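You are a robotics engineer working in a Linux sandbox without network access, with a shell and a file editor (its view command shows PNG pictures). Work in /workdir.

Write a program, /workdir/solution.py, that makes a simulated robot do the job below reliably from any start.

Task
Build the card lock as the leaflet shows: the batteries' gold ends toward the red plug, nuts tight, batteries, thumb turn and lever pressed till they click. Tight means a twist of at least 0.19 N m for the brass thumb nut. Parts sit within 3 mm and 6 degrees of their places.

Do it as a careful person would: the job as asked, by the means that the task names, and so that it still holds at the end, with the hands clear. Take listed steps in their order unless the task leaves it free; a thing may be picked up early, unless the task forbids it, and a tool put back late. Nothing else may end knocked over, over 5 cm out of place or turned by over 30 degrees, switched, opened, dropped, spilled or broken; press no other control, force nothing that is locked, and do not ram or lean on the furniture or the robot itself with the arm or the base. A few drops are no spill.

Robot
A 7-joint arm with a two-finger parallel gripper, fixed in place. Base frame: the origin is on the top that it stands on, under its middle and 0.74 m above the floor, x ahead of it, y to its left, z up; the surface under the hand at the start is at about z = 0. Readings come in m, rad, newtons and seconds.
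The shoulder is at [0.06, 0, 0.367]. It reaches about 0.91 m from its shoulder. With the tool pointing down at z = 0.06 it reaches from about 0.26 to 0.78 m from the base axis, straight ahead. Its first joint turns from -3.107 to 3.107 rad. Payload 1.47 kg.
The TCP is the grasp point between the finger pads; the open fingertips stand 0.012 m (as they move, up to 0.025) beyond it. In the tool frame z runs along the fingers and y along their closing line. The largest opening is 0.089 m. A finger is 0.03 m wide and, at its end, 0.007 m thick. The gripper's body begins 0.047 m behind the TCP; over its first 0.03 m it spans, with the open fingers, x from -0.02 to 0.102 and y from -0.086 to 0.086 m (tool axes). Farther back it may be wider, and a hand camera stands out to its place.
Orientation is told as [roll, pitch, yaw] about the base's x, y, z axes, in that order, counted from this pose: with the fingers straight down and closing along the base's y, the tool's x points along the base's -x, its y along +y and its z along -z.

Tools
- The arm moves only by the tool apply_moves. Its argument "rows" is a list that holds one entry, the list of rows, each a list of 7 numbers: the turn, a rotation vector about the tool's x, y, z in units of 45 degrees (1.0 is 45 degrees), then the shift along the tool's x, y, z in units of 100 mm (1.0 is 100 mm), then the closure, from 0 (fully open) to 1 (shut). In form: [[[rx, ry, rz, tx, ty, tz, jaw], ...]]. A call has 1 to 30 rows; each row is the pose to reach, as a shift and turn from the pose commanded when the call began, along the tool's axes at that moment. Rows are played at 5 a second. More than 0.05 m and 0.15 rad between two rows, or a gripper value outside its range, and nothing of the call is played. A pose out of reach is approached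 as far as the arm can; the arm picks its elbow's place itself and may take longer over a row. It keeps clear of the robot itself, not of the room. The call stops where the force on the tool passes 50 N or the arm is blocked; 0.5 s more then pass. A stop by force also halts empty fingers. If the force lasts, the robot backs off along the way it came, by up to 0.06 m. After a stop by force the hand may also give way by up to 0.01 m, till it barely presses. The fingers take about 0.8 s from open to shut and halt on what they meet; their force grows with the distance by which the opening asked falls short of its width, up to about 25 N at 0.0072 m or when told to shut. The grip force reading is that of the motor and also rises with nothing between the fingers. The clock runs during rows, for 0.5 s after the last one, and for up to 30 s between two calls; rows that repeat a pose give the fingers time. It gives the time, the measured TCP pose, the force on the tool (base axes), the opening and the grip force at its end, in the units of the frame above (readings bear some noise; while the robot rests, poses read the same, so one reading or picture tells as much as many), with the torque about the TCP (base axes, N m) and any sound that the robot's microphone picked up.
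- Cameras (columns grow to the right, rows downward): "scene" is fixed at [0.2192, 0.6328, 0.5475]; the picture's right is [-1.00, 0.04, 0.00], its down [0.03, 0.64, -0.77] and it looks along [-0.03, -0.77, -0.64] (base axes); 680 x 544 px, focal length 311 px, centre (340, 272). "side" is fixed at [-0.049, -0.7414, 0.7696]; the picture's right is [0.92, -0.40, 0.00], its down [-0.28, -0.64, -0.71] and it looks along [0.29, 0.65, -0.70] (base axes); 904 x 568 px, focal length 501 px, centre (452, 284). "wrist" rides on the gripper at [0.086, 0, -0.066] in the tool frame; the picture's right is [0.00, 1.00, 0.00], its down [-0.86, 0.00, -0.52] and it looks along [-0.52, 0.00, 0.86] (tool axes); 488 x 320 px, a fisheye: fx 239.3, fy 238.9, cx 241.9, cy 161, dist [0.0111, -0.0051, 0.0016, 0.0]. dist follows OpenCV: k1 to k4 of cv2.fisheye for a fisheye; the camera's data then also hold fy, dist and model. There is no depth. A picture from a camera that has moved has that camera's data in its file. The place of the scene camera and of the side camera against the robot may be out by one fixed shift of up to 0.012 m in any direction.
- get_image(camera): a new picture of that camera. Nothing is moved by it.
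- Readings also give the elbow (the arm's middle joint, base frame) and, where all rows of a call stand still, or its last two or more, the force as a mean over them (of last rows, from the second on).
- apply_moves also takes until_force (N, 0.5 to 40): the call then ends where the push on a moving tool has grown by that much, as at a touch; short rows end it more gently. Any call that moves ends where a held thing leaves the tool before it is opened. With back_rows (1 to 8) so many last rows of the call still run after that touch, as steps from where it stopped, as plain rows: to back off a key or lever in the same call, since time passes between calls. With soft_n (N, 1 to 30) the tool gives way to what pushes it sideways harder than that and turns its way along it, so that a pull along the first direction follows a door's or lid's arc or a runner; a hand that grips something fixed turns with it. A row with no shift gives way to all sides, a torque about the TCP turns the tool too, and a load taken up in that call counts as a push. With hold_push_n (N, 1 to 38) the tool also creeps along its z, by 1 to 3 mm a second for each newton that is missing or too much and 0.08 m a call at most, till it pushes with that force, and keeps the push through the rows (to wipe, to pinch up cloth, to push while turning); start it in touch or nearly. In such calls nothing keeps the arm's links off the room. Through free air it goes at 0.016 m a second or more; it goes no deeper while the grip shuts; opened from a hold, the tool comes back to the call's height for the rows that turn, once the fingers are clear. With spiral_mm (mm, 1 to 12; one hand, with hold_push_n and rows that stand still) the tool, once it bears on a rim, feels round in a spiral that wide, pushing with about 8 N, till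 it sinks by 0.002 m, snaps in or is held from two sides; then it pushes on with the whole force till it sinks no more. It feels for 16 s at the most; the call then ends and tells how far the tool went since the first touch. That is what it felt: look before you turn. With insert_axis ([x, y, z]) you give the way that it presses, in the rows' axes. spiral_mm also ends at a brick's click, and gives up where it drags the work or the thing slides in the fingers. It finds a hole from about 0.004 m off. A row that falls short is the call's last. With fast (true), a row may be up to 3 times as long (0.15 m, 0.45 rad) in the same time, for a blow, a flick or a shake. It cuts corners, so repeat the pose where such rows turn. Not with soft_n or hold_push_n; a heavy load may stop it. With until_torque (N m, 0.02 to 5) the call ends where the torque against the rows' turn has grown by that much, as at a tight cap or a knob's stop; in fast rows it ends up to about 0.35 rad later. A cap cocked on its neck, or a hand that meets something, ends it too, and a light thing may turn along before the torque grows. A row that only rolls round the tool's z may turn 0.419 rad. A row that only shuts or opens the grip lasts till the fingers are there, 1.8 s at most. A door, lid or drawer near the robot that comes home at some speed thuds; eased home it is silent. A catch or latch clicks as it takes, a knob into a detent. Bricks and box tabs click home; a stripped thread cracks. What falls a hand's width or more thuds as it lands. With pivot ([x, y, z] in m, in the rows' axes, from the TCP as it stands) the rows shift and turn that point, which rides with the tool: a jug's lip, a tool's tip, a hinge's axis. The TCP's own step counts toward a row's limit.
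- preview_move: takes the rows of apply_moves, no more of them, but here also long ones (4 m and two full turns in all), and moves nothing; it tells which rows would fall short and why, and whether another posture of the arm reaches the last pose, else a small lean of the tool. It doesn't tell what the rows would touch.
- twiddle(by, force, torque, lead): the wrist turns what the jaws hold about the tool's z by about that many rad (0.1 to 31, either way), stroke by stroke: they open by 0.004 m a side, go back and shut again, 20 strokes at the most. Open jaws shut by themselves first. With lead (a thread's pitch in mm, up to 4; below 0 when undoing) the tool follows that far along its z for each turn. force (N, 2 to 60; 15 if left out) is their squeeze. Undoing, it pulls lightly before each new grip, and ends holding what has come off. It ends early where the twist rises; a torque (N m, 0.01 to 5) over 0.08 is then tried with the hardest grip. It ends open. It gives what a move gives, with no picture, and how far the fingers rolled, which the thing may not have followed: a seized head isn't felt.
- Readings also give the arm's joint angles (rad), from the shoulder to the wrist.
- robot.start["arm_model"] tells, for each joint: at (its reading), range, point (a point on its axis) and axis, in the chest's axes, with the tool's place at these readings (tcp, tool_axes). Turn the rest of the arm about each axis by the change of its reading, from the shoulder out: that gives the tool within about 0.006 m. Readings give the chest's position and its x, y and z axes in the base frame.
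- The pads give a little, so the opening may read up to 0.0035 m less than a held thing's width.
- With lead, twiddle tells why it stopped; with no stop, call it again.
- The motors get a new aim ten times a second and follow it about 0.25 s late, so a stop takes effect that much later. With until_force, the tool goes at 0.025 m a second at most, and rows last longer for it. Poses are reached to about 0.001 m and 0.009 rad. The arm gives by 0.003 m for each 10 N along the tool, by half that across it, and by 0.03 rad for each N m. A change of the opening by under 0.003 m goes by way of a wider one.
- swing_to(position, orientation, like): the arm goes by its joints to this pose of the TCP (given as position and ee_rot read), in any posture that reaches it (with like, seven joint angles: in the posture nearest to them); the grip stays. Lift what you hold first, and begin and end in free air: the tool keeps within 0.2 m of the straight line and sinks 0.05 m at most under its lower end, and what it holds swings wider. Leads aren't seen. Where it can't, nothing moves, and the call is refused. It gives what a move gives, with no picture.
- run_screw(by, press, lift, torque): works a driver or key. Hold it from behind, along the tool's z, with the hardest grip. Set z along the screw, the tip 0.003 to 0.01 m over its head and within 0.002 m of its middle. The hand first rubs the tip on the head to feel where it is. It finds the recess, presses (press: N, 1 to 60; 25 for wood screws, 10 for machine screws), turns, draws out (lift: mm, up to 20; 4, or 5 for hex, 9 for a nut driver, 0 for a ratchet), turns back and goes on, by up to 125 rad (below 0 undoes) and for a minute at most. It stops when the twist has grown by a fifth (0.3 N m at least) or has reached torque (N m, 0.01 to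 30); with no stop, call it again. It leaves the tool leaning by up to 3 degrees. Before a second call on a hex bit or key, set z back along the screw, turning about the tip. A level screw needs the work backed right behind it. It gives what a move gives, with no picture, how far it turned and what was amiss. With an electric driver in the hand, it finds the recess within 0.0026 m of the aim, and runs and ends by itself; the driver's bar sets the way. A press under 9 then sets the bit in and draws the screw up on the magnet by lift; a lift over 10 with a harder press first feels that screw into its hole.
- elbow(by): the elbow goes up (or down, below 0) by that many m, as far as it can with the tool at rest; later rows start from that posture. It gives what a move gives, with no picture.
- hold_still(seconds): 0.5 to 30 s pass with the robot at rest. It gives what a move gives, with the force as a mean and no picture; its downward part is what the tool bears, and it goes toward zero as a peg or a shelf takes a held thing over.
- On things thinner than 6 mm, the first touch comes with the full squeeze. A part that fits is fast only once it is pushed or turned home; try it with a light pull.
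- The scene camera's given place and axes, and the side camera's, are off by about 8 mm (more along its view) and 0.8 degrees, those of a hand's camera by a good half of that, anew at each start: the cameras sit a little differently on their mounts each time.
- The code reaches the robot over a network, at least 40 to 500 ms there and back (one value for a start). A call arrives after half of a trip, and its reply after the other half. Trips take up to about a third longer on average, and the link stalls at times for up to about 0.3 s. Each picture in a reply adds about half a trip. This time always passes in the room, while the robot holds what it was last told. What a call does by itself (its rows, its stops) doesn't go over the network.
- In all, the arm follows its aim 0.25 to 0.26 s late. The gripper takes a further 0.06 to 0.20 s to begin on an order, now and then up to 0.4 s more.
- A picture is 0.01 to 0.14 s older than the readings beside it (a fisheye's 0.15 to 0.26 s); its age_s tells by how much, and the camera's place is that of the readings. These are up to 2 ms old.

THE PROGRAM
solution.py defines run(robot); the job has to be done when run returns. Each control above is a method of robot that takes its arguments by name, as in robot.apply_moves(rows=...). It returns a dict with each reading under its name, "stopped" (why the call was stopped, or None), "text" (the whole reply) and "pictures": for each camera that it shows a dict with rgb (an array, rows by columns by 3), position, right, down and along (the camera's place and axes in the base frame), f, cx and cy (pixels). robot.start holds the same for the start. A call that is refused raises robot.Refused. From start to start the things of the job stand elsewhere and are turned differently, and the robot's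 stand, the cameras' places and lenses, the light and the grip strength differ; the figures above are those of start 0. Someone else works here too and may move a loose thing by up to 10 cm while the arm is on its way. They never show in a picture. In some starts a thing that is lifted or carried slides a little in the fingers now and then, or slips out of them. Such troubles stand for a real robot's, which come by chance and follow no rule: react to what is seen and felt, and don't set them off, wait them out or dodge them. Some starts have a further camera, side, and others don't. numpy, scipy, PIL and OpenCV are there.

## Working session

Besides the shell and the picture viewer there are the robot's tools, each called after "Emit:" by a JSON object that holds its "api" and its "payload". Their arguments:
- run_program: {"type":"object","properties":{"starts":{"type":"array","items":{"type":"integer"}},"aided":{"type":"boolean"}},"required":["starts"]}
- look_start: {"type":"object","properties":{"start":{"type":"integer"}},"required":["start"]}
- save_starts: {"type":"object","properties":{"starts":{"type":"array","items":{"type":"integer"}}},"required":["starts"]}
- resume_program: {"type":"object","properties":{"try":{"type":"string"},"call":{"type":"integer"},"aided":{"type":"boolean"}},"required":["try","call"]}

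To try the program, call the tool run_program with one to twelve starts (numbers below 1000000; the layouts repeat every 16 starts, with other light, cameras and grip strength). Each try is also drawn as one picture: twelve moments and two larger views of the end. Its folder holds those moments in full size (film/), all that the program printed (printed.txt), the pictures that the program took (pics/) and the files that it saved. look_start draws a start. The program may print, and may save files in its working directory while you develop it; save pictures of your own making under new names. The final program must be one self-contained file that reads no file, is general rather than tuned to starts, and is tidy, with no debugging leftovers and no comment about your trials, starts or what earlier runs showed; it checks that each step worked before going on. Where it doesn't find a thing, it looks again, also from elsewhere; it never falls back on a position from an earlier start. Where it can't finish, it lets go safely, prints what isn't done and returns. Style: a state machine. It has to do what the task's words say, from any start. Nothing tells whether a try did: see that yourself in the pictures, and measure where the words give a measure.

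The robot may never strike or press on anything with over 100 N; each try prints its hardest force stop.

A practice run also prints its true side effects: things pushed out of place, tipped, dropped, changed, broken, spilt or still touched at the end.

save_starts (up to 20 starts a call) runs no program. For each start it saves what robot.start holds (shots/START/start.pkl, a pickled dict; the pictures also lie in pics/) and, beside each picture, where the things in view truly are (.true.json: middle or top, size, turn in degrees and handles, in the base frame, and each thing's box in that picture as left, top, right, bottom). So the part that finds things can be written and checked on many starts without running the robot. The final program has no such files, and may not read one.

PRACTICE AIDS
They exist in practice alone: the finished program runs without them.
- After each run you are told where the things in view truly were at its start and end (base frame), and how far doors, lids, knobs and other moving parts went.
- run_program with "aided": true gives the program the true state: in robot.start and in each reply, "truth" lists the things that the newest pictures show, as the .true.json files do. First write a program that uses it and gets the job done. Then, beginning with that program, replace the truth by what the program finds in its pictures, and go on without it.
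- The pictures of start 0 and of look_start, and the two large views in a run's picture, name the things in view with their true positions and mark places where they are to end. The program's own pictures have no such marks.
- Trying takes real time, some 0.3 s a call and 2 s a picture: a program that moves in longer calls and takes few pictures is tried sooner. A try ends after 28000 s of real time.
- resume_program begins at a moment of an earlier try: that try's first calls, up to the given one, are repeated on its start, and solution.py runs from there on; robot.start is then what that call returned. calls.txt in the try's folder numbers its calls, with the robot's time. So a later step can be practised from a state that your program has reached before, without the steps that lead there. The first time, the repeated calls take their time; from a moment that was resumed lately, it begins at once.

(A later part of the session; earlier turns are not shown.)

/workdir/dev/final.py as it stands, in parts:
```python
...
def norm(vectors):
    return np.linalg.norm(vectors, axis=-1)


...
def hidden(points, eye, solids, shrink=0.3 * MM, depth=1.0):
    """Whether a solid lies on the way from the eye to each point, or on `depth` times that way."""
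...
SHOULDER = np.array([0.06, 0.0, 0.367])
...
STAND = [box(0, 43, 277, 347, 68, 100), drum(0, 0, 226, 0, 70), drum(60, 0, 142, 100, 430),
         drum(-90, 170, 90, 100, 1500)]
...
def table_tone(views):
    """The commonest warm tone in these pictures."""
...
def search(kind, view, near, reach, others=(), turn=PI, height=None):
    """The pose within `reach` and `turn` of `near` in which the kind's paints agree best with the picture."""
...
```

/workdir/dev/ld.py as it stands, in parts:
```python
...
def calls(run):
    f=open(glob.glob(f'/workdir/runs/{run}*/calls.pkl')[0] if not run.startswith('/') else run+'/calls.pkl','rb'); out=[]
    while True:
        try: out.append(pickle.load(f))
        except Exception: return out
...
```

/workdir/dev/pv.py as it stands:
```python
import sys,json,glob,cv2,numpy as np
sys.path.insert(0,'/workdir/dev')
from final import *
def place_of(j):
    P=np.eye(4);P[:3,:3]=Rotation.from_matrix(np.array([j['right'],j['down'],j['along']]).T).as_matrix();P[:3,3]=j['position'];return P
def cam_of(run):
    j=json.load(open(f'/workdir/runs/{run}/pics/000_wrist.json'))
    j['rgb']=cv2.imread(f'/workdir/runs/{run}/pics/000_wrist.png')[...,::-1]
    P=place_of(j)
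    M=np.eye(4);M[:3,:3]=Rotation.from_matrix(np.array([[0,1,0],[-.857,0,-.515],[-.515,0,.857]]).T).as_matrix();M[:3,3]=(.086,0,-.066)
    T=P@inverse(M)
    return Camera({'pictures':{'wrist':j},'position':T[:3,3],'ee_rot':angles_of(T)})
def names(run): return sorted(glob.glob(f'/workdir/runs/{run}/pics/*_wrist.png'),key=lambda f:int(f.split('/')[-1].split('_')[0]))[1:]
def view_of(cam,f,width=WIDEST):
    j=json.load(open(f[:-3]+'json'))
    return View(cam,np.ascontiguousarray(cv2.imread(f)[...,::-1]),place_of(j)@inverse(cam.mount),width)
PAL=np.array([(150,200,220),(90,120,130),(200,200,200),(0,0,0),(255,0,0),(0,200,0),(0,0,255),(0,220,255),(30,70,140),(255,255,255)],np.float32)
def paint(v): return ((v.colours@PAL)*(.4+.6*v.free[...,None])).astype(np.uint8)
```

```bash
cd /workdir && sed -n 176,192p runs/042_start242/calls.txt | cut -c1-150; echo; sed -n 290,335p runs/042_start242/calls.txt | cut -c1-150; cat dev/p3_plan.py | sed -n 1,173p
```

```text
176 311.0 s swing_to
177 312.2 s swing_to
178 313.3 s hold_still
179 313.4 s get_image
180 315.6 s swing_to
181 317.8 s swing_to
182 319.8 s swing_to
183 321.8 s swing_to
184 322.9 s hold_still
185 322.9 s get_image
186 327.0 s swing_to
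187 328.8 s swing_to
188 330.0 s swing_to
189 331.1 s hold_still
190 331.2 s get_image
191 348.6 s swing_to
192 349.7 s hold_still

290 558.1 s swing_to
291 559.2 s hold_still
292 559.3 s get_image
293 561.1 s apply_moves
294 562.7 s apply_moves
295 563.7 s hold_still
296 563.8 s get_image
297 566.6 s apply_moves
298 567.8 s apply_moves
299 573.4 s apply_moves
300 574.4 s apply_moves
301 577.5 s apply_moves
302 579.5 s apply_moves
303 582.6 s swing_to
304 585.3 s swing_to
305 586.4 s hold_still
306 586.4 s get_image
307 590.9 s swing_to
308 592.0 s hold_still
309 592.1 s get_image
310 593.3 s swing_to
311 594.4 s hold_still
312 594.5 s get_image
313 598.8 s swing_to
314 599.8 s hold_still
315 599.9 s get_image
316 603.6 s swing_to
317 604.7 s hold_still
318 604.8 s get_image
319 606.5 s swing_to
320 607.6 s hold_still
321 607.7 s get_image
322 610.4 s swing_to
323 611.5 s hold_still
324 611.5 s get_image
325 613.6 s swing_to
326 614.6 s hold_still
327 614.7 s get_image
328 619.3 s swing_to
329 620.4 s hold_still
330 620.5 s get_image
331 622.4 s swing_to
332 623.5 s hold_still
333 623.5 s get_image
334 625.7 s swing_to
335 628.6 s swing_to


# ---------------------------------------------------------------- choosing a grasp

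BACK_OFF = 0.06
TABLE_TOP = box(0, 0, 4000, 4000, -100, 0)
# hold is the tool's pose in the part's frame; landing is the part's pose over the origin if it is put down on the table
# or, for a shove, the shift that it is to make.
Grasp = namedtuple("Grasp", "hold width opening cost landing")
Plan = namedtuple("Plan", "cost thing grasp entry")  # entry is the posture from which the hand goes in


def exact_grasps(kind):
    """The upright grasps, with which a part can be fitted."""
    grasps = []
    for grip, flip in itertools.product(kind.grips, (0, PI)):
        width = grip.width * MM
        hold = flat(grip.x * MM, grip.y * MM, grip.tips * MM + fingertip(width), grip.yaw + flip) @ FINGERS_DOWN
        grasps.append(Grasp(hold, width, (grip.width + 2 * grip.gap) * MM, grip.cost, np.eye(4)))
    return sorted(grasps, key=lambda grasp: grasp.cost)


def pinch(kind, T, recipe):
    """A grasp with one pad on the point of the part's shell that the recipe names; None if it wouldn't hold."""
    pick, (flip, skew, roll, lean, aside, depth, gap) = norm(kind.shell.points - recipe[:3]).argmin(), recipe[3:]
    down, gap = -T[2, :3], max(gap, 0.002)
    y = unit(carry(pose(turn=skew * down), kind.shell.normals[pick]) + roll * down) * np.sign(flip)
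    if abs(y @ down) > 0.6 or abs(lean) > 1.2:
        return None
    x = unit(np.cross(y, down))
    frame = pose(kind.shell.points[pick])
    frame[:3, :3] = np.c_[x, y, np.cross(x, y)] @ about(1, lean)
    frame = frame @ flat(aside, 0, depth)
    lowest = carry(T @ frame, CUBE * (0.016, gap + 0.007, 0))[:, 2].min()
    frame = frame @ flat(0, 0, min(0, (lowest - 1.6 * MM) / -(T @ frame)[2, 2]))

    points = carry(inverse(frame), kind.shell.points)
    inset = np.minimum(0.016 - abs(points[:, 0]), -points[:, 2])
    between = np.flatnonzero((inset > -0.5 * MM - kind.radius / 25) & (points[:, 2] > -0.04))
    if not len(between):
        return None
    between = between[points[between, 1].argsort()]
    runs = np.split(between, np.flatnonzero(np.diff(points[between, 1]) > 0.012) + 1)
    between = min(runs, key=lambda run: abs(points[run, 1]).min())
    low, high = points[between[[0, -1]], 1]
    contacts = [between[(abs(points[between, 1] - side) < 0.3 * MM) & (inset[between] > 0)] for side in (low, high)]
    if not all(map(len, contacts)):
        return None
    first, last = (np.array([end(points[contact][:, ::2], 0) for contact in contacts]) for end in (np.min, np.max))
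    width, bite = high - low, min(inset[contact].mean() for contact in contacts)
    slant = norm((first.max(0) - last.min(0)).clip(0)) / (width + 1e-9)
    if bite < 1.5 * MM or slant > 0.5 or not 0.005 < width < WIDEST - 2 * gap:
        return None

    frame = frame @ flat(0, (low + high) / 2)
    hold, reach = frame @ flat(0, 0, -fingertip(width)), width / 2 + gap + 0.007
    if (carry(T @ frame, CUBE * (0.016, reach, 0))[:, 2].min() < 1.5 * MM
            or clearance(balls_at(hold, hand_balls(width + 2 * gap)), kind.hull) < 0.002):
        return None
    lever = norm(carry(inverse(frame), kind.middle)[::2] - (first.max(0) + last.min(0)) / 2)
    cost, landing = best_landing(kind, hold, width + 2 * gap, width)
    cost += (0.003 / bite + 30 * lever + 3 * slant + 1.5 * abs(skew) + 0.5 * abs(roll)
             + 0.4 * tilt_of(T @ hold @ FINGERS_DOWN) + 0.001 / gap)
    return Grasp(hold, width, width + 2 * gap, cost, landing) if np.isfinite(cost) else None


def best_landing(kind, hold, opening, width):
    """How to put down a part held like this so that it ends as upright as can be: the cost and the part's pose.
    The hand leans only so far, so the part may have to topple or to fall the last of the way."""
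    wanted = kind.rests @ hold[:3, :3]
    leans = np.minimum(np.arccos(wanted[:, 2:].clip(-1, 1)), np.radians((68, 65, 62, 58, 50, 42, 33)))[..., None]
    own = (unit(wanted * (1, 1, 0))[:, None] * np.sin(leans) + UP * np.cos(leans)).reshape(-1, 3)
    downs = own @ hold[:3, :3].T
    errors = np.reshape((0, 0.1, 0.18, 0.26), (4, 1, 1)) * unit((downs - kind.falls_to(downs)).round(3))
    ends = kind.falls_to(downs + errors)
    upset = np.arccos((-ends @ np.array(kind.rolls)[:, :3, 2].T).max(-1).clip(-1, 1))
    balls = np.vstack([finger_balls(width), finger_balls(opening), BODY_BALLS + (0, 0, 0, 0.007)])
    corners = kind.shell.points[::3] - kind.middle
    heights = (downs @ corners.T).max(1)
    hand_depths = (own @ (balls[:, :3] - carry(inverse(hold), kind.middle)).T + balls[:, 3]).max(1)
    hover = (hand_depths + 2 * MM - heights).clip(0)
    fall = heights - (ends[0] @ corners.T).max(1)
    costs = (3 * upset[0] + 2.5 * np.maximum(upset, upset[0]).mean(0) + 3 * norm(ends[0] - downs)
             + 150 * (hover + fall) + 0.5 * (1 - own[:, 2]))
    best = np.where(hover > 0.009, np.inf, costs).argmin()
    return costs[best] if hover[best] <= 0.009 else np.inf, shifted(kind.standing(downs[best]), UP * hover[best])


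def evolve(judge, recipes, spreads, rng):
    """Grasps that have room, the best first. The judge makes of a recipe a grasp and the room that it has to spare.
    The recipes that are cheap and have room are varied further, for longer where it is tight."""
    found = []
    for generation in range(30):
        for recipe, (grasp, room) in zip(recipes, map(judge, recipes)):
            if grasp:
                found.append((grasp.cost + max(0, 0.001 - room) / (0.5 * MM), room, grasp, recipe))
        found.sort(key=lambda row: row[0])
        if not found or generation > 6 and found[0][1] > 0.8 * MM:
            break
        recipes = np.repeat([row[3] for row in found[:round(20 + 150 * 0.6 ** generation)]], 10, 0)
        shares = rng.choice((0.1, 0.3, 1), (len(recipes), 1)) * (rng.random(recipes.shape) < 0.6)
        recipes += shares * rng.normal(size=recipes.shape) * spreads
    return [grasp for _, room, grasp, _ in found if room > 0]


def pinches(part, solids, rng):
    """Grasps that are good enough to bring a part to a better place and to right it."""
    def judge(recipe):
        grasp = pinch(part.kind, part.T, recipe)
        way = grasp and np.array([backed_off(part.T @ grasp.hold, back) for back in (0, 0.009, 0.024)])
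        return grasp, grasp and min(room_at(way, grasp.opening, solids))

    shell, count = part.kind.shell, 5000
    odds = shell.areas * (abs(shell.normals @ part.T[2, :3]) < 0.55)
    most = np.array([1, 0.7, 0.4, 1.15, 0.014])
    recipes = np.c_[rng.choice(shell.points, count, p=odds / odds.sum()),
                    rng.uniform((*-most, 0.002, 0.002), (*most, 0.016, 0.007), (count, 7))]
    recipes[:, 4:7] *= rng.choice((0.1, 0.4, 1, 1), (count, 3))
    return evolve(judge, recipes, (0.003, 0.003, 0.003, 0, 0.15, 0.1, 0.2, 0.004, 0.003, 0.001), rng)


def shoves(part, solids, rng):
    """Places for the shut fingertips from which they can shove a part to where there is more room for the hand."""
    def judge(recipe):
        (turn, pitch, roll, aside, behind, height), path = recipe[1:], paths[int(recipe[0])]
        T = flat(*middle[:2], 0, np.arctan2(path[1], path[0])) @ flat(-behind, aside, 0, turn)
        T = T @ pose(turn=(roll, pitch, 0)) @ FINGERS_DOWN @ flat(0, 0, -fingertip(0))
        T = shifted(T, UP * (floor + 0.0035 + np.clip(height, 0.002, 0.006) - carry(T, fingers[:, :3])[:, 2].min()))
        way = np.array([backed_off(T, back) for back in (0, 0.012, 0.03, BACK_OFF)])
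        room = min(clearance(balls_at(way, fingers), part.hull()).min() - 0.001,
                   *room_at(np.vstack([way, [shifted(T, share * path) for share in np.arange(1, 7) / 6]]), 0, solids))
        cost = (0.5 * np.hypot(pitch, roll) + 5 * np.cos(turn) ** 2 + 100 * abs(aside) + 30 * abs(behind)
                - gains[int(recipe[0])])
        return Grasp(inverse(part.T) @ T, 0, 0, cost, pose(path)), room

    middle, fingers = carry(part.T, part.kind.middle), finger_balls(0)
    floor, balls = carry(part.T, part.kind.corners)[:, 2].min(), part_balls(part.kind, inverse(part.T))
    hand = np.array([(0, 0, 0.03, 0.02), (0, 0, 0.085, 0.045), (0, 0, 0.15, 0.08)]) + (*middle, 0)
    steps = np.array([[flat(0, 0, 0, heading) @ flat(length, 0) for length in np.arange(15) * 0.01]
                      for heading in np.arange(72) * PI / 36])[..., None, :, 3] * (1, 1, 1, 0)
    free = np.minimum.accumulate(clearance(balls + steps, solids + STAND), 1)
    worth = 100 * clearance(hand + steps, solids + STAND).clip(max=0.03) - 5 * norm(steps[:, :, 0])
    gains = np.where(free < min(free[0, 0] - 0.002, 0.003), 0, worth - worth[0, 0])
    paths, gains = steps[gains > gains.max() / 2][:, 0, :3], gains[gains > gains.max() / 2]
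    if not len(paths):
        return []
    recipes = rng.normal((0, 0, 0, 0, 0, part.kind.radius, 0.004), (0, 0.2, 0.3, 0.3, 0.005, 0.01, 0.002), (3000, 7))
    recipes[:, 0] = rng.choice(len(paths), len(recipes), p=gains / gains.sum())
    recipes[:, 1] += rng.choice(pair(PI / 2), len(recipes))
    return evolve(judge, recipes, (0, 0.1, 0.1, 0.1, 0.003, 0.004, 0.001), rng)


def part_balls(kind, hold):
    """A held part as balls, in the tool's frame."""
    rows = []
    for solid in placed(kind.hull, inverse(hold)):
        size = max(solid.half.min(), 0.004)
        ticks = [np.linspace(-1, 1, int(np.ceil(half / size - 1.01)) + 1) * max(half - size, 0) for half in solid.half]
        rows += [(*centre, size * 1.15) for centre in carry(solid.T, list(itertools.product(*ticks)))]
    return np.array(rows)


def backed_off(T, distance=BACK_OFF):
    return T @ flat(0, 0, -distance)


def room_at(poses, width, solids):
    """The room that is to spare: between hand and robot, round the fingers, and round the hand's body."""
    balls = balls_at(poses, hand_balls(width))
    return (min(clearance(balls, STAND).min(), clearance(balls_at(poses, MARGIN_BALLS), STAND).min()) - 0.001,
            clearance(balls[..., :-len(BODY_BALLS), :], solids).min() - 0.0005,
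            clearance(balls[..., -len(BODY_BALLS):, :], solids + [TABLE_TOP]).min() - 0.004)
```

```bash
cd /workdir && cat runs/042_start245/printed.txt; ls runs/042_start245/film; python3 - <<'E'
rows=[l.split() for l in open('/workdir/runs/042_start245/calls.txt')]
t=0;out=[];line=''
for r in rows:
    n,tt,c=int(r[0]),float(r[1]),r[3]
    d=tt-t;t=tt
    if c=='get_image': line+='G '
    elif c=='hold_still': line+='h'
    elif c=='swing_to':
        if not line.endswith('s'): line+='s'
    elif c=='twiddle': line+=f'[{n}:TW{d:.0f}]'
    else:
        if not line.endswith(','): line+=f'[{n}@{tt:.0f}]'
        line+=f'{d:.1f},'
print(line.replace('shG shG shG ','\nVERIFY '))
E
```

```text
The lock is built.
00_0s.png
01_57s.png
02_94s.png
03_154s.png
04_219s.png
05_305s.png
06_421s.png
07_612s.png
08_803s.png
09_1021s.png
10_1244s.png
11_1465s.png
[1@1]0.9,
VERIFY 
VERIFY 
VERIFY 
VERIFY 
VERIFY shG shG [54@100]3.2,shG [60@114]2.7,1.8,hG [64@120]2.8,1.6,2.0,1.6,1.5,shG [73@135]2.4,1.4,1.2,0.9,1.2,6.7,1.3,1.1,1.2,1.1,1.2,1.1,1.2,1.7,h[88@161]2.9,1.8,
VERIFY [99@178]3.5,shG [103@188]1.8,1.8,hG [107@194]2.7,1.3,1.6,1.5,1.6,shG [116@206]1.7,1.3,3.0,1.5,h[121@217]2.9,2.0,
VERIFY [132@236]4.1,shG [137@248]1.8,1.8,hG [141@254]2.4,1.6,1.3,1.6,1.5,shG [149@265]1.6,1.4,6.1,1.6,h[154@279]3.0,1.7,
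VERIFY [165@298]3.4,shG [170@310]1.6,1.8,hG [174@315]2.6,1.5,1.6,1.5,1.6,shG [184@332]1.7,1.4,2.7,1.5,h[189@342]2.9,1.8,
VERIFY [200@358]2.8,shG [204@365]2.0,1.8,hG [208@372]3.0,1.3,2.1,1.5,1.6,shG [217@387]1.7,1.4,3.2,1.3,h[222@398]3.4,1.6,
VERIFY [233@416]3.7,shG [237@423]1.7,1.7,hG [241@429]2.6,1.6,1.5,1.6,1.5,shG [250@442]1.7,1.4,2.7,1.5,h[255@453]2.9,1.6,1.3,4.0,2.7,1.5,2.0,
VERIFY [272@484]3.5,shG [277@493]1.7,1.7,hG [281@499]2.6,1.6,1.5,1.6,1.5,shG [290@511]1.7,1.4,2.3,1.5,h[295@521]2.9,1.4,1.3,4.0,4.0,1.6,1.9,
VERIFY [311@580]31.7,shG [315@587]1.5,1.8,hG [319@593]2.5,1.5,1.6,1.5,1.6,s[325@604]3.4,1.7,1.4,h[329@612]3.0,1.7,
VERIFY [340@633]3.7,shG [344@638]1.6,1.7,hG [348@644]2.5,1.6,1.3,1.8,1.5,shG [360@665]1.7,1.4,2.4,1.4,h[365@675]3.0,1.5,1.4,4.1,3.6,1.6,1.9,
VERIFY [383@723]15.7,shG [387@730]1.7,1.7,hG [391@736]2.6,1.4,2.0,1.6,1.5,s[397@748]3.3,2.0,1.5,h[401@756]2.9,1.6,
VERIFY [412@776]4.2,shG [416@781]1.7,1.7,hG [420@787]2.7,1.5,1.6,1.5,1.6,shG [429@801]1.7,1.4,2.8,1.3,h[434@812]2.9,1.6,1.3,4.0,4.1,1.6,1.9,
VERIFY [450@842]3.3,shG [454@847]1.8,1.7,hG [458@853]2.8,1.5,2.1,1.5,1.6,shG [467@869]1.7,1.4,6.7,2.0,1.2,1.1,1.2,1.1,1.2,1.1,1.4,h[479@892]3.0,1.5,
VERIFY [490@917]11.3,shG [494@924]1.5,1.8,hG [498@930]2.6,1.5,1.5,1.6,1.6,shG [506@941]1.7,1.3,1.4,1.0,1.1,1.5,0.9,1.2,1.4,0.9,1.2,1.4,0.9,1.2,2.9,[521:TW61][522@1022]1.2,[523:TW70][524@1094]1.4,[525:TW34]h[527@1132]2.9,2.2,
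VERIFY [538@1154]7.4,shG [543@1160]1.4,1.8,hG [547@1166]2.4,1.6,1.5,1.6,1.5,shG [555@1178]1.7,1.4,2.8,[558:TW62][559@1245]1.1,[560:TW76]h[562@1326]2.9,1.8,
VERIFY [573@1343]3.3,shG [578@1353]1.5,1.8,hG [582@1358]2.5,1.4,1.5,1.6,1.5,shG [591@1371]1.7,1.3,3.6,2.2,1.6,h[597@1385]3.0,1.9,
VERIFY [608@1404]3.2,shG [612@1413]1.6,1.8,hG [616@1418]2.6,1.3,1.6,1.5,1.6,shG [625@1431]1.7,1.4,4.0,2.4,1.5,h[631@1445]2.9,1.8,
VERIFY [642@1464]4.2,
```

```bash
cd /workdir && for f in runs/0[34]*/log.txt; do grep -n -i "passed\|50 N\|force on the tool\|blocked" $f | head -3 | cut -c1-260 | sed "s|^|$(basename $(dirname $f)) |"; done | head -30; cat dev/logw.py | head -60
```

```text
033_start100 112:    #288 t482 z72.3 F[-1.  0.  0.] w51.0 d[0.6 0.3 1. ] r[-0. -0.  0.] stopped in row 8: the force on the tool passed its limit at 50 N (the readings are from after the stop); the commanded pose is now the measured one 
033_start106 118:  SETBACK the hand was stopped: stopped in row 7: the force on the tool changed by as much as was asked; the commanded pose now lies on the row's line, as far along as the tool got
033_start106 141:  SETBACK the hand was stopped: stopped in row 7: the force on the tool changed by as much as was asked; the commanded pose now lies on the row's line, as far along as the tool got
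033_start106 151:  SETBACK the hand was stopped: stopped in row 7: the force on the tool changed by as much as was asked; the commanded pose now lies on the row's line, as far along as the tool got
033_start109 211:    #379 t741 z85.1 F[-1. -1.  4.] w0.1 stopped in row 7: the force on the tool passed its limit at 50 N (the readings are from after the stop); the commanded pose is now the measured one 
033_start109 344:    #633 t1315 z82.2 F[0. 0. 0.] w0.1 stopped in row 8: the force on the tool passed its limit at 50 N (the readings are from after the stop); the commanded pose is now the measured one 
033_start109 389:    #721 t1516 z85.0 F[1. 0. 1.] w0.0 stopped in row 7: the force on the tool passed its limit at 50 N (the readings are from after the stop); the commanded pose is now the measured one 
033_start111 70:  SETBACK the hand was stopped: stopped in row 3: the force on the tool changed by as much as was asked; the commanded pose now lies on the row's line, as far along as the tool got
033_start111 97:  SETBACK the hand was stopped: stopped in row 3: the force on the tool changed by as much as was asked; the commanded pose now lies on the row's line, as far along as the tool got
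033_start111 110:  SETBACK the hand was stopped: stopped in row 5: the force on the tool changed by as much as was asked; the commanded pose now lies on the row's line, as far along as the tool got


import pickle as _pickle, time as _time
np.set_printoptions(precision=2,suppress=True,linewidth=200)
class Logged:
    """dev only: records every call"""
    def __init__(s,robot):
        s._r=robot; s.start=robot.start; s.Refused=robot.Refused; s.tag=''; s.n=0
        s.f=open('calls.pkl','wb'); _pickle.dump(('start',{},dict(robot.start),'',0),s.f); s.truth=robot.start.get('truth')
    def __getattr__(s,name):
        fn=getattr(s._r,name)
        def call(**kw):
            t=_time.time()
            try: r=fn(**kw)
            except s._r.Refused as e:
                _pickle.dump((name,kw,str(e),s.tag,_time.time()-t),s.f); s.f.flush(); raise
            s.n+=1
            if r.get('truth') is not None and r.get('pictures'): s.truth=r['truth']
            _pickle.dump((name,kw,dict(r),s.tag,_time.time()-t),s.f); s.f.flush()
            return r
        return call
```

```bash
cd /workdir && python3 - <<'E'
import cv2,glob,numpy as np
fs=sorted(glob.glob('runs/042_start245/pics/*_wrist.png'),key=lambda f:int(f.split('/')[-1].split('_')[0]))[1:]
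print(len(fs))
# the pictures taken while holding a part, and the first of the checks
import json
rows=[l.split() for l in open('runs/042_start245/calls.txt')]
g=[int(r[0]) for r in rows if r[3]=='get_image']
want=[72,115,148,183,216,249,289,359,428,466,505,554,590,624,318,390]
ims=[]
for w in want:
    f=fs[g.index(w)];im=cv2.imread(f)[40:300,70:420];cv2.putText(im,str(w),(10,25),0,.7,(0,255,255),2);ims.append(im)
cv2.imwrite('v/a.png',np.vstack([np.hstack(ims[i:i+4]) for i in range(0,16,4)]))
E
```

```text
111
```

View /workdir/v/a.png

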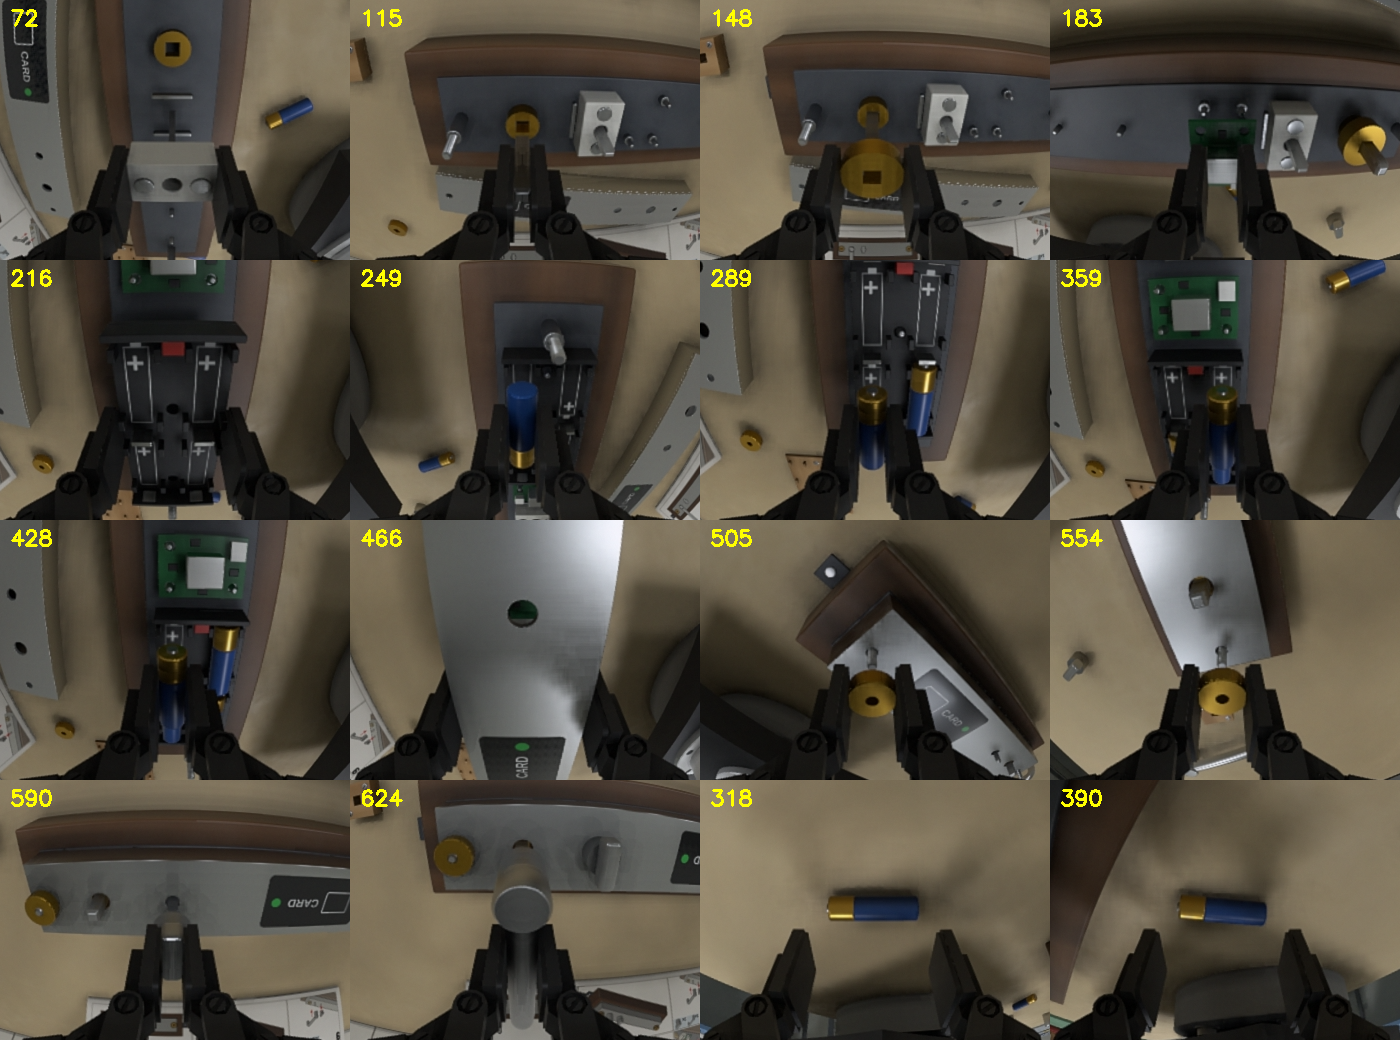

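```bash
cd /workdir && grep -n -A7 "^ *press\|> press\|press" runs/041_start212/log.txt | cut -c1-200 | head -30; echo; for f in runs/039*/log.txt runs/041*/log.txt; do grep -B1 "w0\.[0-9].*snap" $f | grep -v "^--" ; done | python3 -c "
import sys,re
L=sys.stdin.read().splitlines();out=[]
for a,b in zip(L,L[1:]):
    if 'snap' in b and 'snap' not in a:
        m=re.search(r't(\d+) z([\d.]+) F\[([^\]]*)\]',b);n=re.search(r't(\d+) z([\d.]+)',a);r=re.search(r'row (\d+)',b)
        if m and n: out.append((n[2],m[2],m[3].split()[-1],r and r[1]))
print(len(out));print(out)"; sed -n 205,213p runs/033_start109/log.txt | cut -c1-220
```

```text
126:#293 press battery t485 r653
127-    #294 t487 z134.7 F[-1. -0. -0.] w0.2  
128-    #295 t488 z114.2 F[-0.  0.  0.] w0.2  
129-    #296 t492 z93.5 F[ 0. -0.  1.] w0.2 TOUCH 
130-    #297 t495 z88.9 F[-0.  0.  5.] w0.2 TOUCH {'heard': 'snap'}
131-    #298 t496 z133.2 F[-1. -0.  0.] w0.2  
132-#298 verify battery t496 r664
133-    seat 0.82 [ 0.07  1.4  -0.88] click True
--
148:#333 press battery t550 r726
149-    #334 t552 z134.4 F[ 1. -0. -0.] w0.2  
150-    #335 t553 z113.9 F[-0. -0. -0.] w0.2  
151-    #336 t557 z93.4 F[ 0. -1.  0.] w0.2 TOUCH 
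152-    #337 t560 z89.2 F[0. 1. 2.] w0.2 TOUCH {'heard': 'snap'}
153-    #338 t562 z133.0 F[ 0.  0. -1.] w0.2  
154-#338 verify battery t562 r736
155-    seat 0.83 [ 0.46  1.61 -0.28] click True
--
170:#371 press battery t611 r781
171-    #372 t612 z134.8 F[ 0. -0. -0.] w0.3  
172-    #373 t614 z113.8 F[ 0. -1. -1.] w0.3  
173-    #374 t617 z93.7 F[-1.  0.  0.] w0.3 TOUCH 
174-    #375 t620 z89.2 F[-1.  2.  3.] w0.3 TOUCH {'heard': 'snap'}
175-    #376 t622 z133.0 F[ 0.  1. -0.] w0.3  
176-#376 verify battery t622 r789
177-    seat 0.85 [ 0.47 -0.02  0.16] click True
--
202:#440 press battery t735 r946
203-    #441 t736 z135.2 F[-0. -1.  0.] w0.2  
204-    #442 t737 z114.2 F[ 0. -0. -0.] w0.2  

94
[('93.3', '89.1', '5.', None), ('93.8', '89.0', '3.', None), ('93.4', '89.0', '5.', None), ('93.2', '89.0', '2.', None), ('93.7', '88.9', '4.', None), ('93.4', '89.2', '3.', None), ('93.3', '89.2', '4.', None), ('93.8', '89.0', '3.', None), ('93.4', '89.1', '5.', None), ('94.2', '89.1', '3.', None), ('94.2', '88.9', '4.', None), ('93.6', '89.2', '3.', None), ('93.5', '88.8', '5.', None), ('93.5', '89.2', '3.', None), ('94.1', '89.0', '5.', None), ('93.9', '89.3', '3.', None), ('93.7', '89.1', '4.', None), ('93.8', '89.1', '2.', None), ('93.8', '89.1', '2.', None), ('93.3', '89.2', '4.', None), ('93.7', '88.9', '1.', None), ('93.1', '88.9', '3.', None), ('93.9', '89.1', '3.', None), ('93.3', '89.0', '2.', None), ('93.3', '89.0', '4.', None), ('94.2', '89.1', '3.', None), ('94.6', '89.0', '3.', None), ('93.2', '89.1', '2.', None), ('94.2', '89.1', '5.', None), ('93.7', '89.0', '4.', None), ('93.9', '88.8', '4.', None), ('93.4', '89.1', '4.', None), ('94.0', '89.0', '4.', None), ('93.5', '89.0', '2.', None), ('93.9', '89.2', '4.', None), ('93.5', '89.3', '3.', None), ('93.3', '89.1',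 '2.', None), ('93.4', '89.0', '3.', None), ('94.0', '89.0', '4.', None), ('94.2', '89.3', '2.', None), ('93.0', '89.2', '5.', None), ('94.0', '89.1', '3.', None), ('93.1', '89.1', '3.', None), ('93.1', '89.0', '5.', None), ('93.1', '89.0', '4.', None), ('93.0', '89.0', '4.', None), ('93.7', '88.8', '4.', None), ('93.5', '88.9', '5.', None), ('93.4', '89.2', '2.', None), ('93.7', '89.2', '3.', None), ('93.8', '89.0', '4.', None), ('92.9', '89.0', '4.', None), ('93.7', '89.0', '4.', None), ('93.6', '88.8', '1.', None), ('93.6', '88.9', '3.', None), ('93.5', '89.2', '1.', None), ('93.1', '88.8', '2.', None), ('93.7', '89.0', '3.', None), ('93.6', '89.2', '2.', None), ('93.5', '89.1', '1.', None), ('94.0', '89.1', '3.', None), ('93.8', '89.2', '2.', None), ('93.3', '89.0', '5.', None), ('93.6', '89.3', '3.', None), ('93.7', '89.1', '4.', None), ('94.1', '89.0', '3.', None), ('93.4', '89.2', '5.', None), ('93.1', '89.0', '3.', None), ('93.7', '89.1', '5.', None), ('93.3', '89.1', '5.', None), ('93.0', '89.1', '4.', None), ('93.4', '89.1', '2.', None), ('93.7', '89.0', '4.', None), ('93.5', '89.2', '4.', None), ('93.3', '89.0', '4.', None), ('93.7', '88.9', '4.', None), ('93.1', '88.9', '3.', None), ('93.1', '89.0', '4.', None), ('93.7', '89.1', '3.', None), ('92.8', '89.4', '3.', None), ('94.1', '89.0', '4.', None), ('93.7', '88.9', '4.', None), ('93.1', '89.2', '5.', None), ('93.5', '89.1', '2.', None), ('93.5', '89.0', '3.', None), ('93.3', '89.2', '2.', None), ('93.4', '89.0', '3.', None), ('93.4', '89.1', '3.', None), ('93.9', '89.0', '3.', None), ('93.4', '89.1', '5.', None), ('93.9', '88.9', '4.', None), ('93.1', '88.9', '5.', None), ('93.2', '89.1', '5.', None), ('93.7', '89.0', '4.', None)]
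    #374 t728 z146.4 F[ 0.  1. -0.] w21.7  
    #375 t731 z106.7 F[-0. -1.  1.] w21.7  
#375 press battery t731 r844
    #376 t732 z106.9 F[-0. -0. -0.] w0.1  
    #377 t734 z114.2 F[-0.  0.  0.] w0.1  
    #378 t739 z85.2 F[-0.  1.  1.] w0.1 TOUCH 
    #379 t741 z85.1 F[-1. -1.  4.] w0.1 stopped in row 7: the force on the tool passed its limit at 50 N (the readings are from after the stop); the commanded pose is now the measured one 
    #380 t743 z112.6 F[ 0. -1.  0.] w0.1  
    #381 t748 z85.1 F[0. 0. 0.] w0.1 TOUCH 
```

```bash
cd /workdir && cat > solution.py <<'E'
def run(robot):
    print({k: robot.start[k] for k in ("position", "ft_force", "stopped")})
    rows = [[0, 0, 0, 0, 0, 0.01 * k, 1.0] for k in list(range(1, 19)) + [18]]
    r = robot.apply_moves(rows=[rows], until_force=30.0)
    print(r["text"][:900])
E
cat > dev/t122.py <<'E'
from pv import *
import os
def tone2(views):
    tones=[]
    for view in views:
        ground=view.ground(0.0)
        reach=norm((ground-SHOULDER)[...,:2])
        tones.append(view.tones[view.free&(ground[...,0]>0.08)&(reach<0.4)&~hidden(ground,view.eye,STAND)])
    tones=np.vstack(tones)
    tones=tones[tones[:,2]>np.percentile(tones[:,2],30)]
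    apart = tones[::len(tones) // 300, None, :2] - tones[::len(tones) // 3000, :2]
    n=(norm(apart) < 0.03).sum(1)
    tone = tones[::len(tones) // 300][n.argmax()]
    far=norm(tones[::len(tones)//300,:2]-tone[:2])>.09
    return np.median(tones[norm(tones[:, :2] - tone[:2]) < 0.04], 0), n.max()/apart.shape[1], n[far].max(initial=0)/apart.shape[1]
for run in sorted(os.listdir('/workdir/runs')):
    if run[:3] in ('026','033','039','040','041','042') and os.path.exists(f'/workdir/runs/{run}/pics/000_wrist.json'):
        cam=cam_of(run);vs=[view_of(cam,f) for f in names(run)[:2]]
        a=table_tone(vs);b,s,o=tone2(vs)
        print(run,a.round(3),(b-a).round(3),round(s,2),round(o,2),'warm',round(b[0]-b[1],2),'***' if norm(a[:2]-b[:2])>.02 else '',flush=True)
E
cd dev && (python3 t122.py > t122.txt 2>&1 &)
```

```text
(no output)
```

Emit:
{"api": "resume_program", "payload": {"try": "042_start245", "call": 258}}

```text
start 245: the program ran to its end; ended at 462 s after 1 calls; force stops 1, the hardest at 78 N; side effects: kl cell2 is still touched; picture: runs/043_start245/film.png
truly, at the start (base frame, m): square spindle middle [0.236, -0.36, 0.027], turned -90.0 degrees; brass cam middle [0.504, -0.398, 0.006], turned 23.0 degrees; motor unit middle [0.088, -0.524, 0.009], turned -66.0 degrees; reader board middle [0.507, 0.335, 0.007], turned 168.0 degrees; battery holder middle [0.237, 0.31, 0.009], turned 96.0 degrees; lock cover middle [0.407, -0.137, 0.014], turned 81.0 degrees; blue battery middle [0.243, 0.144, 0.007], turned -22.0 degrees; blue battery middle [0.151, 0.237, 0.007], turned 137.0 degrees; blue battery middle [0.465, 0.225, 0.007], turned -124.0 degrees; blue battery middle [0.162, -0.129, 0.007], turned 29.0 degrees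; brass thumb nut middle [0.425, 0.096, 0.007], turned 128.0 degrees; brass thumb nut middle [0.348, -0.615, 0.007], turned -97.0 degrees; thumb turn middle [0.099, -0.261, 0.014], turned -66.0 degrees; lever handle middle [0.219, -0.444, 0.02], turned -74.0 degrees; leaflet middle [0.587, -0.069, 0.133], turned -90.0 degrees
truly, at the end (base frame, m): square spindle middle [0.276, -0.2, 0.07], turned -90.0 degrees; brass cam middle [0.276, -0.2, 0.064], turned -1.0 degrees; motor unit middle [0.275, -0.149, 0.056], turned -90.0 degrees; reader board middle [0.276, -0.108, 0.059], turned -90.0 degrees; battery holder middle [0.277, -0.025, 0.056], turned -90.0 degrees; lock cover middle [0.407, -0.137, 0.014], turned 81.0 degrees; blue battery middle [0.243, 0.144, 0.007], turned -22.0 degrees; blue battery middle [0.151, 0.237, 0.007], turned 137.0 degrees; blue battery middle [0.262, 0.002, 0.058], turned -90.0 degrees; blue battery middle [0.162, -0.129, 0.007], turned 29.0 degrees; brass thumb nut middle [0.425, 0.096, 0.007], turned 128.0 degrees; brass thumb nut middle [0.348, -0.615, 0.007], turned -97.0 degrees; thumb turn middle [0.099, -0.261, 0.014], turned -66.0 degrees; lever handle middle [0.219, -0.444, 0.02], turned -74.0 degrees; leaflet middle [0.587, -0.069, 0.133], turned -90.0 degrees
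{'position': [0.2609, 0.0009, 0.0933], 'ft_force': [-0.3, -0.4, 1.2], 'stopped': "stopped in row 16: the force on the tool changed by as much as was asked; the commanded pose now lies on the row's line, as far along as the tool got"}
time: 462.1
position: [0.2628, 0.0015, 0.0891]
ee_rot: [0.0, 0.001, -1.572]
ft_force: [0.6, -0.2, 3.8]
wrist_torque: [-0.01, -0.04, -0.02]
grip_width: 0.0002
grip_force: 18.2
joint angles: [0.937, -0.309, -1.34, 3.077, -1.152, 0.328, -0.831]
elbow: [0.0549, -0.0927, 0.648]
joints allow a turn about the tool's z of: [4.363, -2.269]
chest position: [-0.0001, 0.0, 0.3671]
chest axes: [[1.0, 0.0, 0.0], [0.0, 1.0, 0.0], [0.0, 0.0, 1.0]]
heard: snap
stops so far: 1, the hardest at 78 N
stopped in row 9: the force on the tool changed by as much as was asked; the commanded pose now lies on the row's line, as far along as the tool got
```

```bash
cd /workdir; cat > solution.py <<'E'
def run(robot):
    for k in range(24):
        r = robot.apply_moves(rows=[[[0, 0, 0, 0, 0, 0.005, 1.0]] * 3])
        print(k, r["position"], r["ft_force"], r.get("heard"), r["stopped"])
        if r.get("heard") or r["stopped"]:
            break
E
cat dev/t122.txt | awk '{print}' | cut -c1-120 | tail -75; grep -n "BATTERY\b" dev/p1_parts.py | head
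```

```text
026_start64 [ 0.127 -0.276  4.86 ] [ 0.001  0.006 -0.09 ] 0.64 0.11 warm 0.4 
026_start65 [ 0.025 -0.221  4.867] [ 0.003  0.001 -0.076] 0.62 0.1 warm 0.25 
026_start66 [ 0.139 -0.28   4.814] [ 0.001  0.002 -0.06 ] 0.7 0.06 warm 0.42 
026_start67 [ 0.035 -0.222  4.798] [-0.     0.004 -0.044] 0.77 0.07 warm 0.25 
026_start68 [ 0.128 -0.286  4.855] [ 0.001  0.004 -0.052] 0.64 0.07 warm 0.41 
026_start69 [ 0.149 -0.243  4.993] [ 0.004  0.003 -0.115] 0.63 0.09 warm 0.39 
026_start70 [ 0.118 -0.27   4.826] [ 0.001  0.005 -0.049] 0.63 0.08 warm 0.38 
026_start72 [ 0.1   -0.303  4.919] [ 0.002  0.005 -0.047] 0.75 0.05 warm 0.4 
026_start73 [ 0.077 -0.236  4.933] [ 0.003 -0.    -0.076] 0.62 0.08 warm 0.32 
026_start74 [ 0.104 -0.249  4.94 ] [ 0.002  0.004 -0.069] 0.67 0.09 warm 0.35 
026_start75 [ 0.116 -0.244  4.786] [ 0.001  0.002 -0.053] 0.73 0.1 warm 0.36 
026_start76 [ 0.087 -0.254  4.945] [-0.001  0.001 -0.034] 0.69 0.11 warm 0.34 
033_start100 [ 0.147 -0.266  4.811] [-0.     0.004 -0.044] 0.64 0.07 warm 0.41 
033_start101 [ 0.093 -0.275  4.869] [ 0.     0.007 -0.094] 0.64 0.09 warm 0.36 
033_start103 [ 0.159 -0.326  4.79 ] [ 0.     0.004 -0.036] 0.7 0.07 warm 0.48 
033_start104 [ 0.103 -0.312  5.033] [ 0.001  0.005 -0.008] 0.79 0.07 warm 0.41 
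033_start106 [ 0.118 -0.315  4.989] [ 0.003  0.003 -0.063] 0.68 0.09 warm 0.43 
033_start109 [ 0.099 -0.258  4.942] [-0.001  0.004  0.02 ] 0.71 0.12 warm 0.35 
033_start110 [ 0.166 -0.284  4.776] [ 0.     0.005 -0.034] 0.73 0.11 warm 0.45 
033_start111 [ 0.113 -0.34   4.886] [ 0.003  0.002 -0.059] 0.71 0.07 warm 0.45 
033_start114 [ 0.161 -0.295  4.779] [ 0.     0.003 -0.041] 0.71 0.06 warm 0.45 
033_start97 [ 0.106 -0.237  4.817] [ 0.002  0.004 -0.07 ] 0.63 0.1 warm 0.34 
033_start98 [ 0.146 -0.304  4.761] [ 0.     0.003 -0.042] 0.71 0.07 warm 0.45 
033_start99 [ 0.154 -0.304  4.925] [ 0.     0.003 -0.045] 0.75 0.07 warm 0.46 
039_start160 [ 0.145 -0.31   5.008] [ 0.004  0.003 -0.094] 0.62 0.12 warm 0.46 
039_start161 [ 0.147 -0.285  4.93 ] [ 0.005  0.002 -0.077] 0.63 0.1 warm 0.43 
039_start163 [ 0.124 -0.248  4.619] [ 0.     0.004 -0.043] 0.77 0.06 warm 0.37 
039_start165 [ 0.145 -0.321  4.948] [ 0.006  0.003 -0.095] 0.64 0.1 warm 0.47 
039_start166 [ 0.177 -0.313  4.662] [ 0.     0.006 -0.031] 0.63 0.08 warm 0.48 
039_start167 [ 0.091 -0.235  4.698] [-0.     0.004 -0.054] 0.71 0.07 warm 0.32 
039_start168 [ 0.1   -0.313  5.025] [-0.     0.004 -0.014] 0.77 0.05 warm 0.41 
039_start169 [ 0.112 -0.273  4.895] [ 0.002  0.002 -0.092] 0.64 0.08 warm 0.38 
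039_start171 [ 0.14  -0.318  4.923] [ 0.001  0.002 -0.061] 0.76 0.1 warm 0.46 
039_start172 [ 0.056 -0.21   4.816] [-0.002  0.004  0.012] 0.71 0.12 warm 0.26 
039_start173 [ 0.122 -0.272  4.97 ] [-0.001  0.004 -0.009] 0.7 0.12 warm 0.39 
039_start178 [ 0.132 -0.241  4.905] [ 0.001  0.002 -0.048] 0.7 0.07 warm 0.37 
040_start200 [ 0.141 -0.248  4.815] [-0.001  0.004 -0.015] 0.81 0.06 warm 0.38 
040_start201 [ 0.134 -0.292  4.762] [-0.001  0.003 -0.099] 0.62 0.08 warm 0.42 
040_start202 [ 0.161 -0.3    4.734] [-0.001  0.005 -0.06 ] 0.67 0.09 warm 0.45 
040_start203 [ 0.12  -0.275  4.873] [ 0.003  0.001 -0.038] 0.76 0.1 warm 0.4 
040_start204 [ 0.072 -0.259  4.925] [-0.001  0.003 -0.12 ] 0.7 0.11 warm 0.33 
040_start205 [ 0.151 -0.321  4.949] [-0.     0.005 -0.011] 0.66 0.1 warm 0.47 
040_start206 [ 0.085 -0.258  4.776] [-0.001  0.004 -0.025] 0.74 0.11 warm 0.34 
040_start207 [ 0.168 -0.34   4.759] [ 0.001  0.004 -0.046] 0.7 0.07 warm 0.51 
040_start208 [ 0.128 -0.282  4.919] [ 0.005  0.005 -0.103] 0.64 0.11 warm 0.41 
040_start209 [ 0.224 -0.332  4.77 ] [ 0.     0.004 -0.064] 0.63 0.09 warm 0.55 
040_start210 [ 0.128 -0.307  4.959] [ 0.002  0.001 -0.055] 0.69 0.06 warm 0.44 
040_start211 [ 0.163 -0.327  5.181] [ 0.     0.003 -0.045] 0.73 0.05 warm 0.49 
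041_start212 [ 0.132 -0.269  4.762] [ 0.     0.005 -0.044] 0.64 0.08 warm 0.4 
041_start213 [ 0.125 -0.252  4.878] [ 0.     0.006 -0.13 ] 0.64 0.09 warm 0.37 
041_start214 [ 0.151 -0.309  4.987] [ 0.     0.004 -0.029] 0.63 0.08 warm 0.46 
041_start215 [ 0.116 -0.282  4.837] [ 0.     0.005 -0.051] 0.71 0.07 warm 0.39 
041_start216 [ 0.129 -0.278  4.888] [-0.001  0.005 -0.007] 0.81 0.06 warm 0.4 
041_start217 [ 0.108 -0.229  4.814] [-0.001  0.003 -0.088] 0.63 0.08 warm 0.33 
041_start218 [ 0.103 -0.279  4.847] [ 0.001  0.002 -0.065] 0.65 0.09 warm 0.38 
041_start219 [ 0.12  -0.272  4.824] [ 0.004 -0.    -0.046] 0.74 0.1 warm 0.4 
041_start220 [ 0.109 -0.276  4.922] [-0.001  0.003 -0.015] 0.73 0.12 warm 0.38 
041_start221 [ 0.094 -0.277  4.968] [-0.001  0.005  0.024] 0.6 0.11 warm 0.36 
041_start222 [ 0.106 -0.211  4.762] [-0.     0.004 -0.046] 0.76 0.11 warm 0.31 
041_start226 [ 0.215 -0.29   4.847] [ 0.     0.003 -0.028] 0.7 0.06 warm 0.5 
042_start240 [ 0.147 -0.315  5.009] [ 0.003  0.002 -0.116] 0.62 0.09 warm 0.46 
042_start241 [ 0.143 -0.283  4.856] [ 0.     0.004 -0.073] 0.61 0.1 warm 0.42 
042_start242 [ 0.118 -0.304  4.99 ] [ 0.001 -0.001 -0.033] 0.67 0.06 warm 0.42 
042_start243 [ 0.059 -0.249  4.754] [ 0.     0.003 -0.03 ] 0.75 0.06 warm 0.3 
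042_start244 [ 0.009 -0.215  4.637] [-0.113  0.104  0.196] 0.65 0.07 warm 0.01 ***
042_start245 [ 0.089 -0.212  4.863] [ 0.002  0.005 -0.08 ] 0.63 0.09 warm 0.3 
042_start246 [ 0.09  -0.301  4.944] [ 0.001  0.004 -0.042] 0.6 0.08 warm 0.39 
042_start247 [ 0.125 -0.235  4.995] [ 0.001  0.003 -0.052] 0.7 0.07 warm 0.36 
042_start248 [ 0.131 -0.303  4.857] [ 0.     0.004 -0.048] 0.78 0.06 warm 0.43 
042_start249 [ 0.132 -0.304  4.933] [ 0.003  0.002 -0.091] 0.63 0.08 warm 0.44 
042_start250 [ 0.072 -0.233  4.982] [ 0.001  0.002 -0.051] 0.68 0.09 warm 0.3 
042_start251 [ 0.162 -0.31   4.881] [ 0.003  0.001 -0.039] 0.75 0.1 warm 0.47 
137:BATTERY = Kind(
172:         + [Step(BATTERY, flat(-0.074 + x, y, 0.0507), 0.0135, 0.0047, "press")
```

Emit:
{"api": "resume_program", "payload": {"try": "042_start245", "call": 258}}

```text
start 245: the program ran to its end; ended at 469 s after 7 calls; force stops 0; side effects: kl cell2 is still touched; picture: runs/044_start245/film.png
truly, at the start (base frame, m): square spindle middle [0.236, -0.36, 0.027], turned -90.0 degrees; brass cam middle [0.504, -0.398, 0.006], turned 23.0 degrees; motor unit middle [0.088, -0.524, 0.009], turned -66.0 degrees; reader board middle [0.507, 0.335, 0.007], turned 168.0 degrees; battery holder middle [0.237, 0.31, 0.009], turned 96.0 degrees; lock cover middle [0.407, -0.137, 0.014], turned 81.0 degrees; blue battery middle [0.243, 0.144, 0.007], turned -22.0 degrees; blue battery middle [0.151, 0.237, 0.007], turned 137.0 degrees; blue battery middle [0.465, 0.225, 0.007], turned -124.0 degrees; blue battery middle [0.162, -0.129, 0.007], turned 29.0 degrees; brass thumb nut middle [0.425, 0.096, 0.007], turned 128.0 degrees; brass thumb nut middle [0.348, -0.615, 0.007], turned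 -97.0 degrees; thumb turn middle [0.099, -0.261, 0.014], turned -66.0 degrees; lever handle middle [0.219, -0.444, 0.02], turned -74.0 degrees; leaflet middle [0.587, -0.069, 0.133], turned -90.0 degrees
truly, at the end (base frame, m): square spindle middle [0.276, -0.2, 0.07], turned -90.0 degrees; brass cam middle [0.276, -0.2, 0.064], turned -1.0 degrees; motor unit middle [0.275, -0.149, 0.056], turned -90.0 degrees; reader board middle [0.276, -0.108, 0.059], turned -90.0 degrees; battery holder middle [0.277, -0.025, 0.056], turned -90.0 degrees; lock cover middle [0.407, -0.137, 0.014], turned 81.0 degrees; blue battery middle [0.243, 0.144, 0.007], turned -22.0 degrees; blue battery middle [0.151, 0.237, 0.007], turned 137.0 degrees; blue battery middle [0.262, 0.002, 0.059], turned -90.0 degrees; blue battery middle [0.162, -0.129, 0.007], turned 29.0 degrees; brass thumb nut middle [0.425, 0.096, 0.007], turned 128.0 degrees; brass thumb nut middle [0.348, -0.615, 0.007], turned -97.0 degrees; thumb turn middle [0.099, -0.261, 0.014], turned -66.0 degrees; lever handle middle [0.219, -0.444, 0.02], turned -74.0 degrees; leaflet middle [0.587, -0.069, 0.133], turned -90.0 degrees
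0 [0.261, 0.0009, 0.0933] [0.2, 0.5, 0.8] None None
1 [0.2614, 0.001, 0.0931] [-1.2, -0.8, 4.0] None None
2 [0.2617, 0.001, 0.0929] [-0.2, -0.1, 5.0] None None
3 [0.2618, 0.001, 0.0922] [-0.4, -0.7, 5.9] None None
4 [0.2616, 0.0011, 0.0914] [-0.5, 0.7, 6.0] None None
5 [0.2616, 0.0011, 0.0914] [0.5, -1.1, 5.5] None None
6 [0.2622, 0.0013, 0.0901] [-0.8, 0.1, 5.2] snap None
```

```bash
cd /workdir && cat > solution.py <<'E'
def run(robot):
    rows = [[0, 0, 0, 0, 0, 0.005 * k, 1.0] for k in list(range(1, 25)) + [24]]
    r = robot.apply_moves(rows=[rows], until_force=14.0)
    print(r["time"], r["position"], r["ft_force"], r.get("heard"), r["stopped"][:30], r.get("stops so far"))
    for k in range(16):
        r = robot.apply_moves(rows=[[[0, 0, 0, 0, 0, 0.005, 1.0]] * 3])
        print(k, r["position"], r["ft_force"], r.get("heard"), r["stopped"])
        if r["ft_force"][2] > 35 or r["stopped"]:
            break
E
```

```text
(no output)
```

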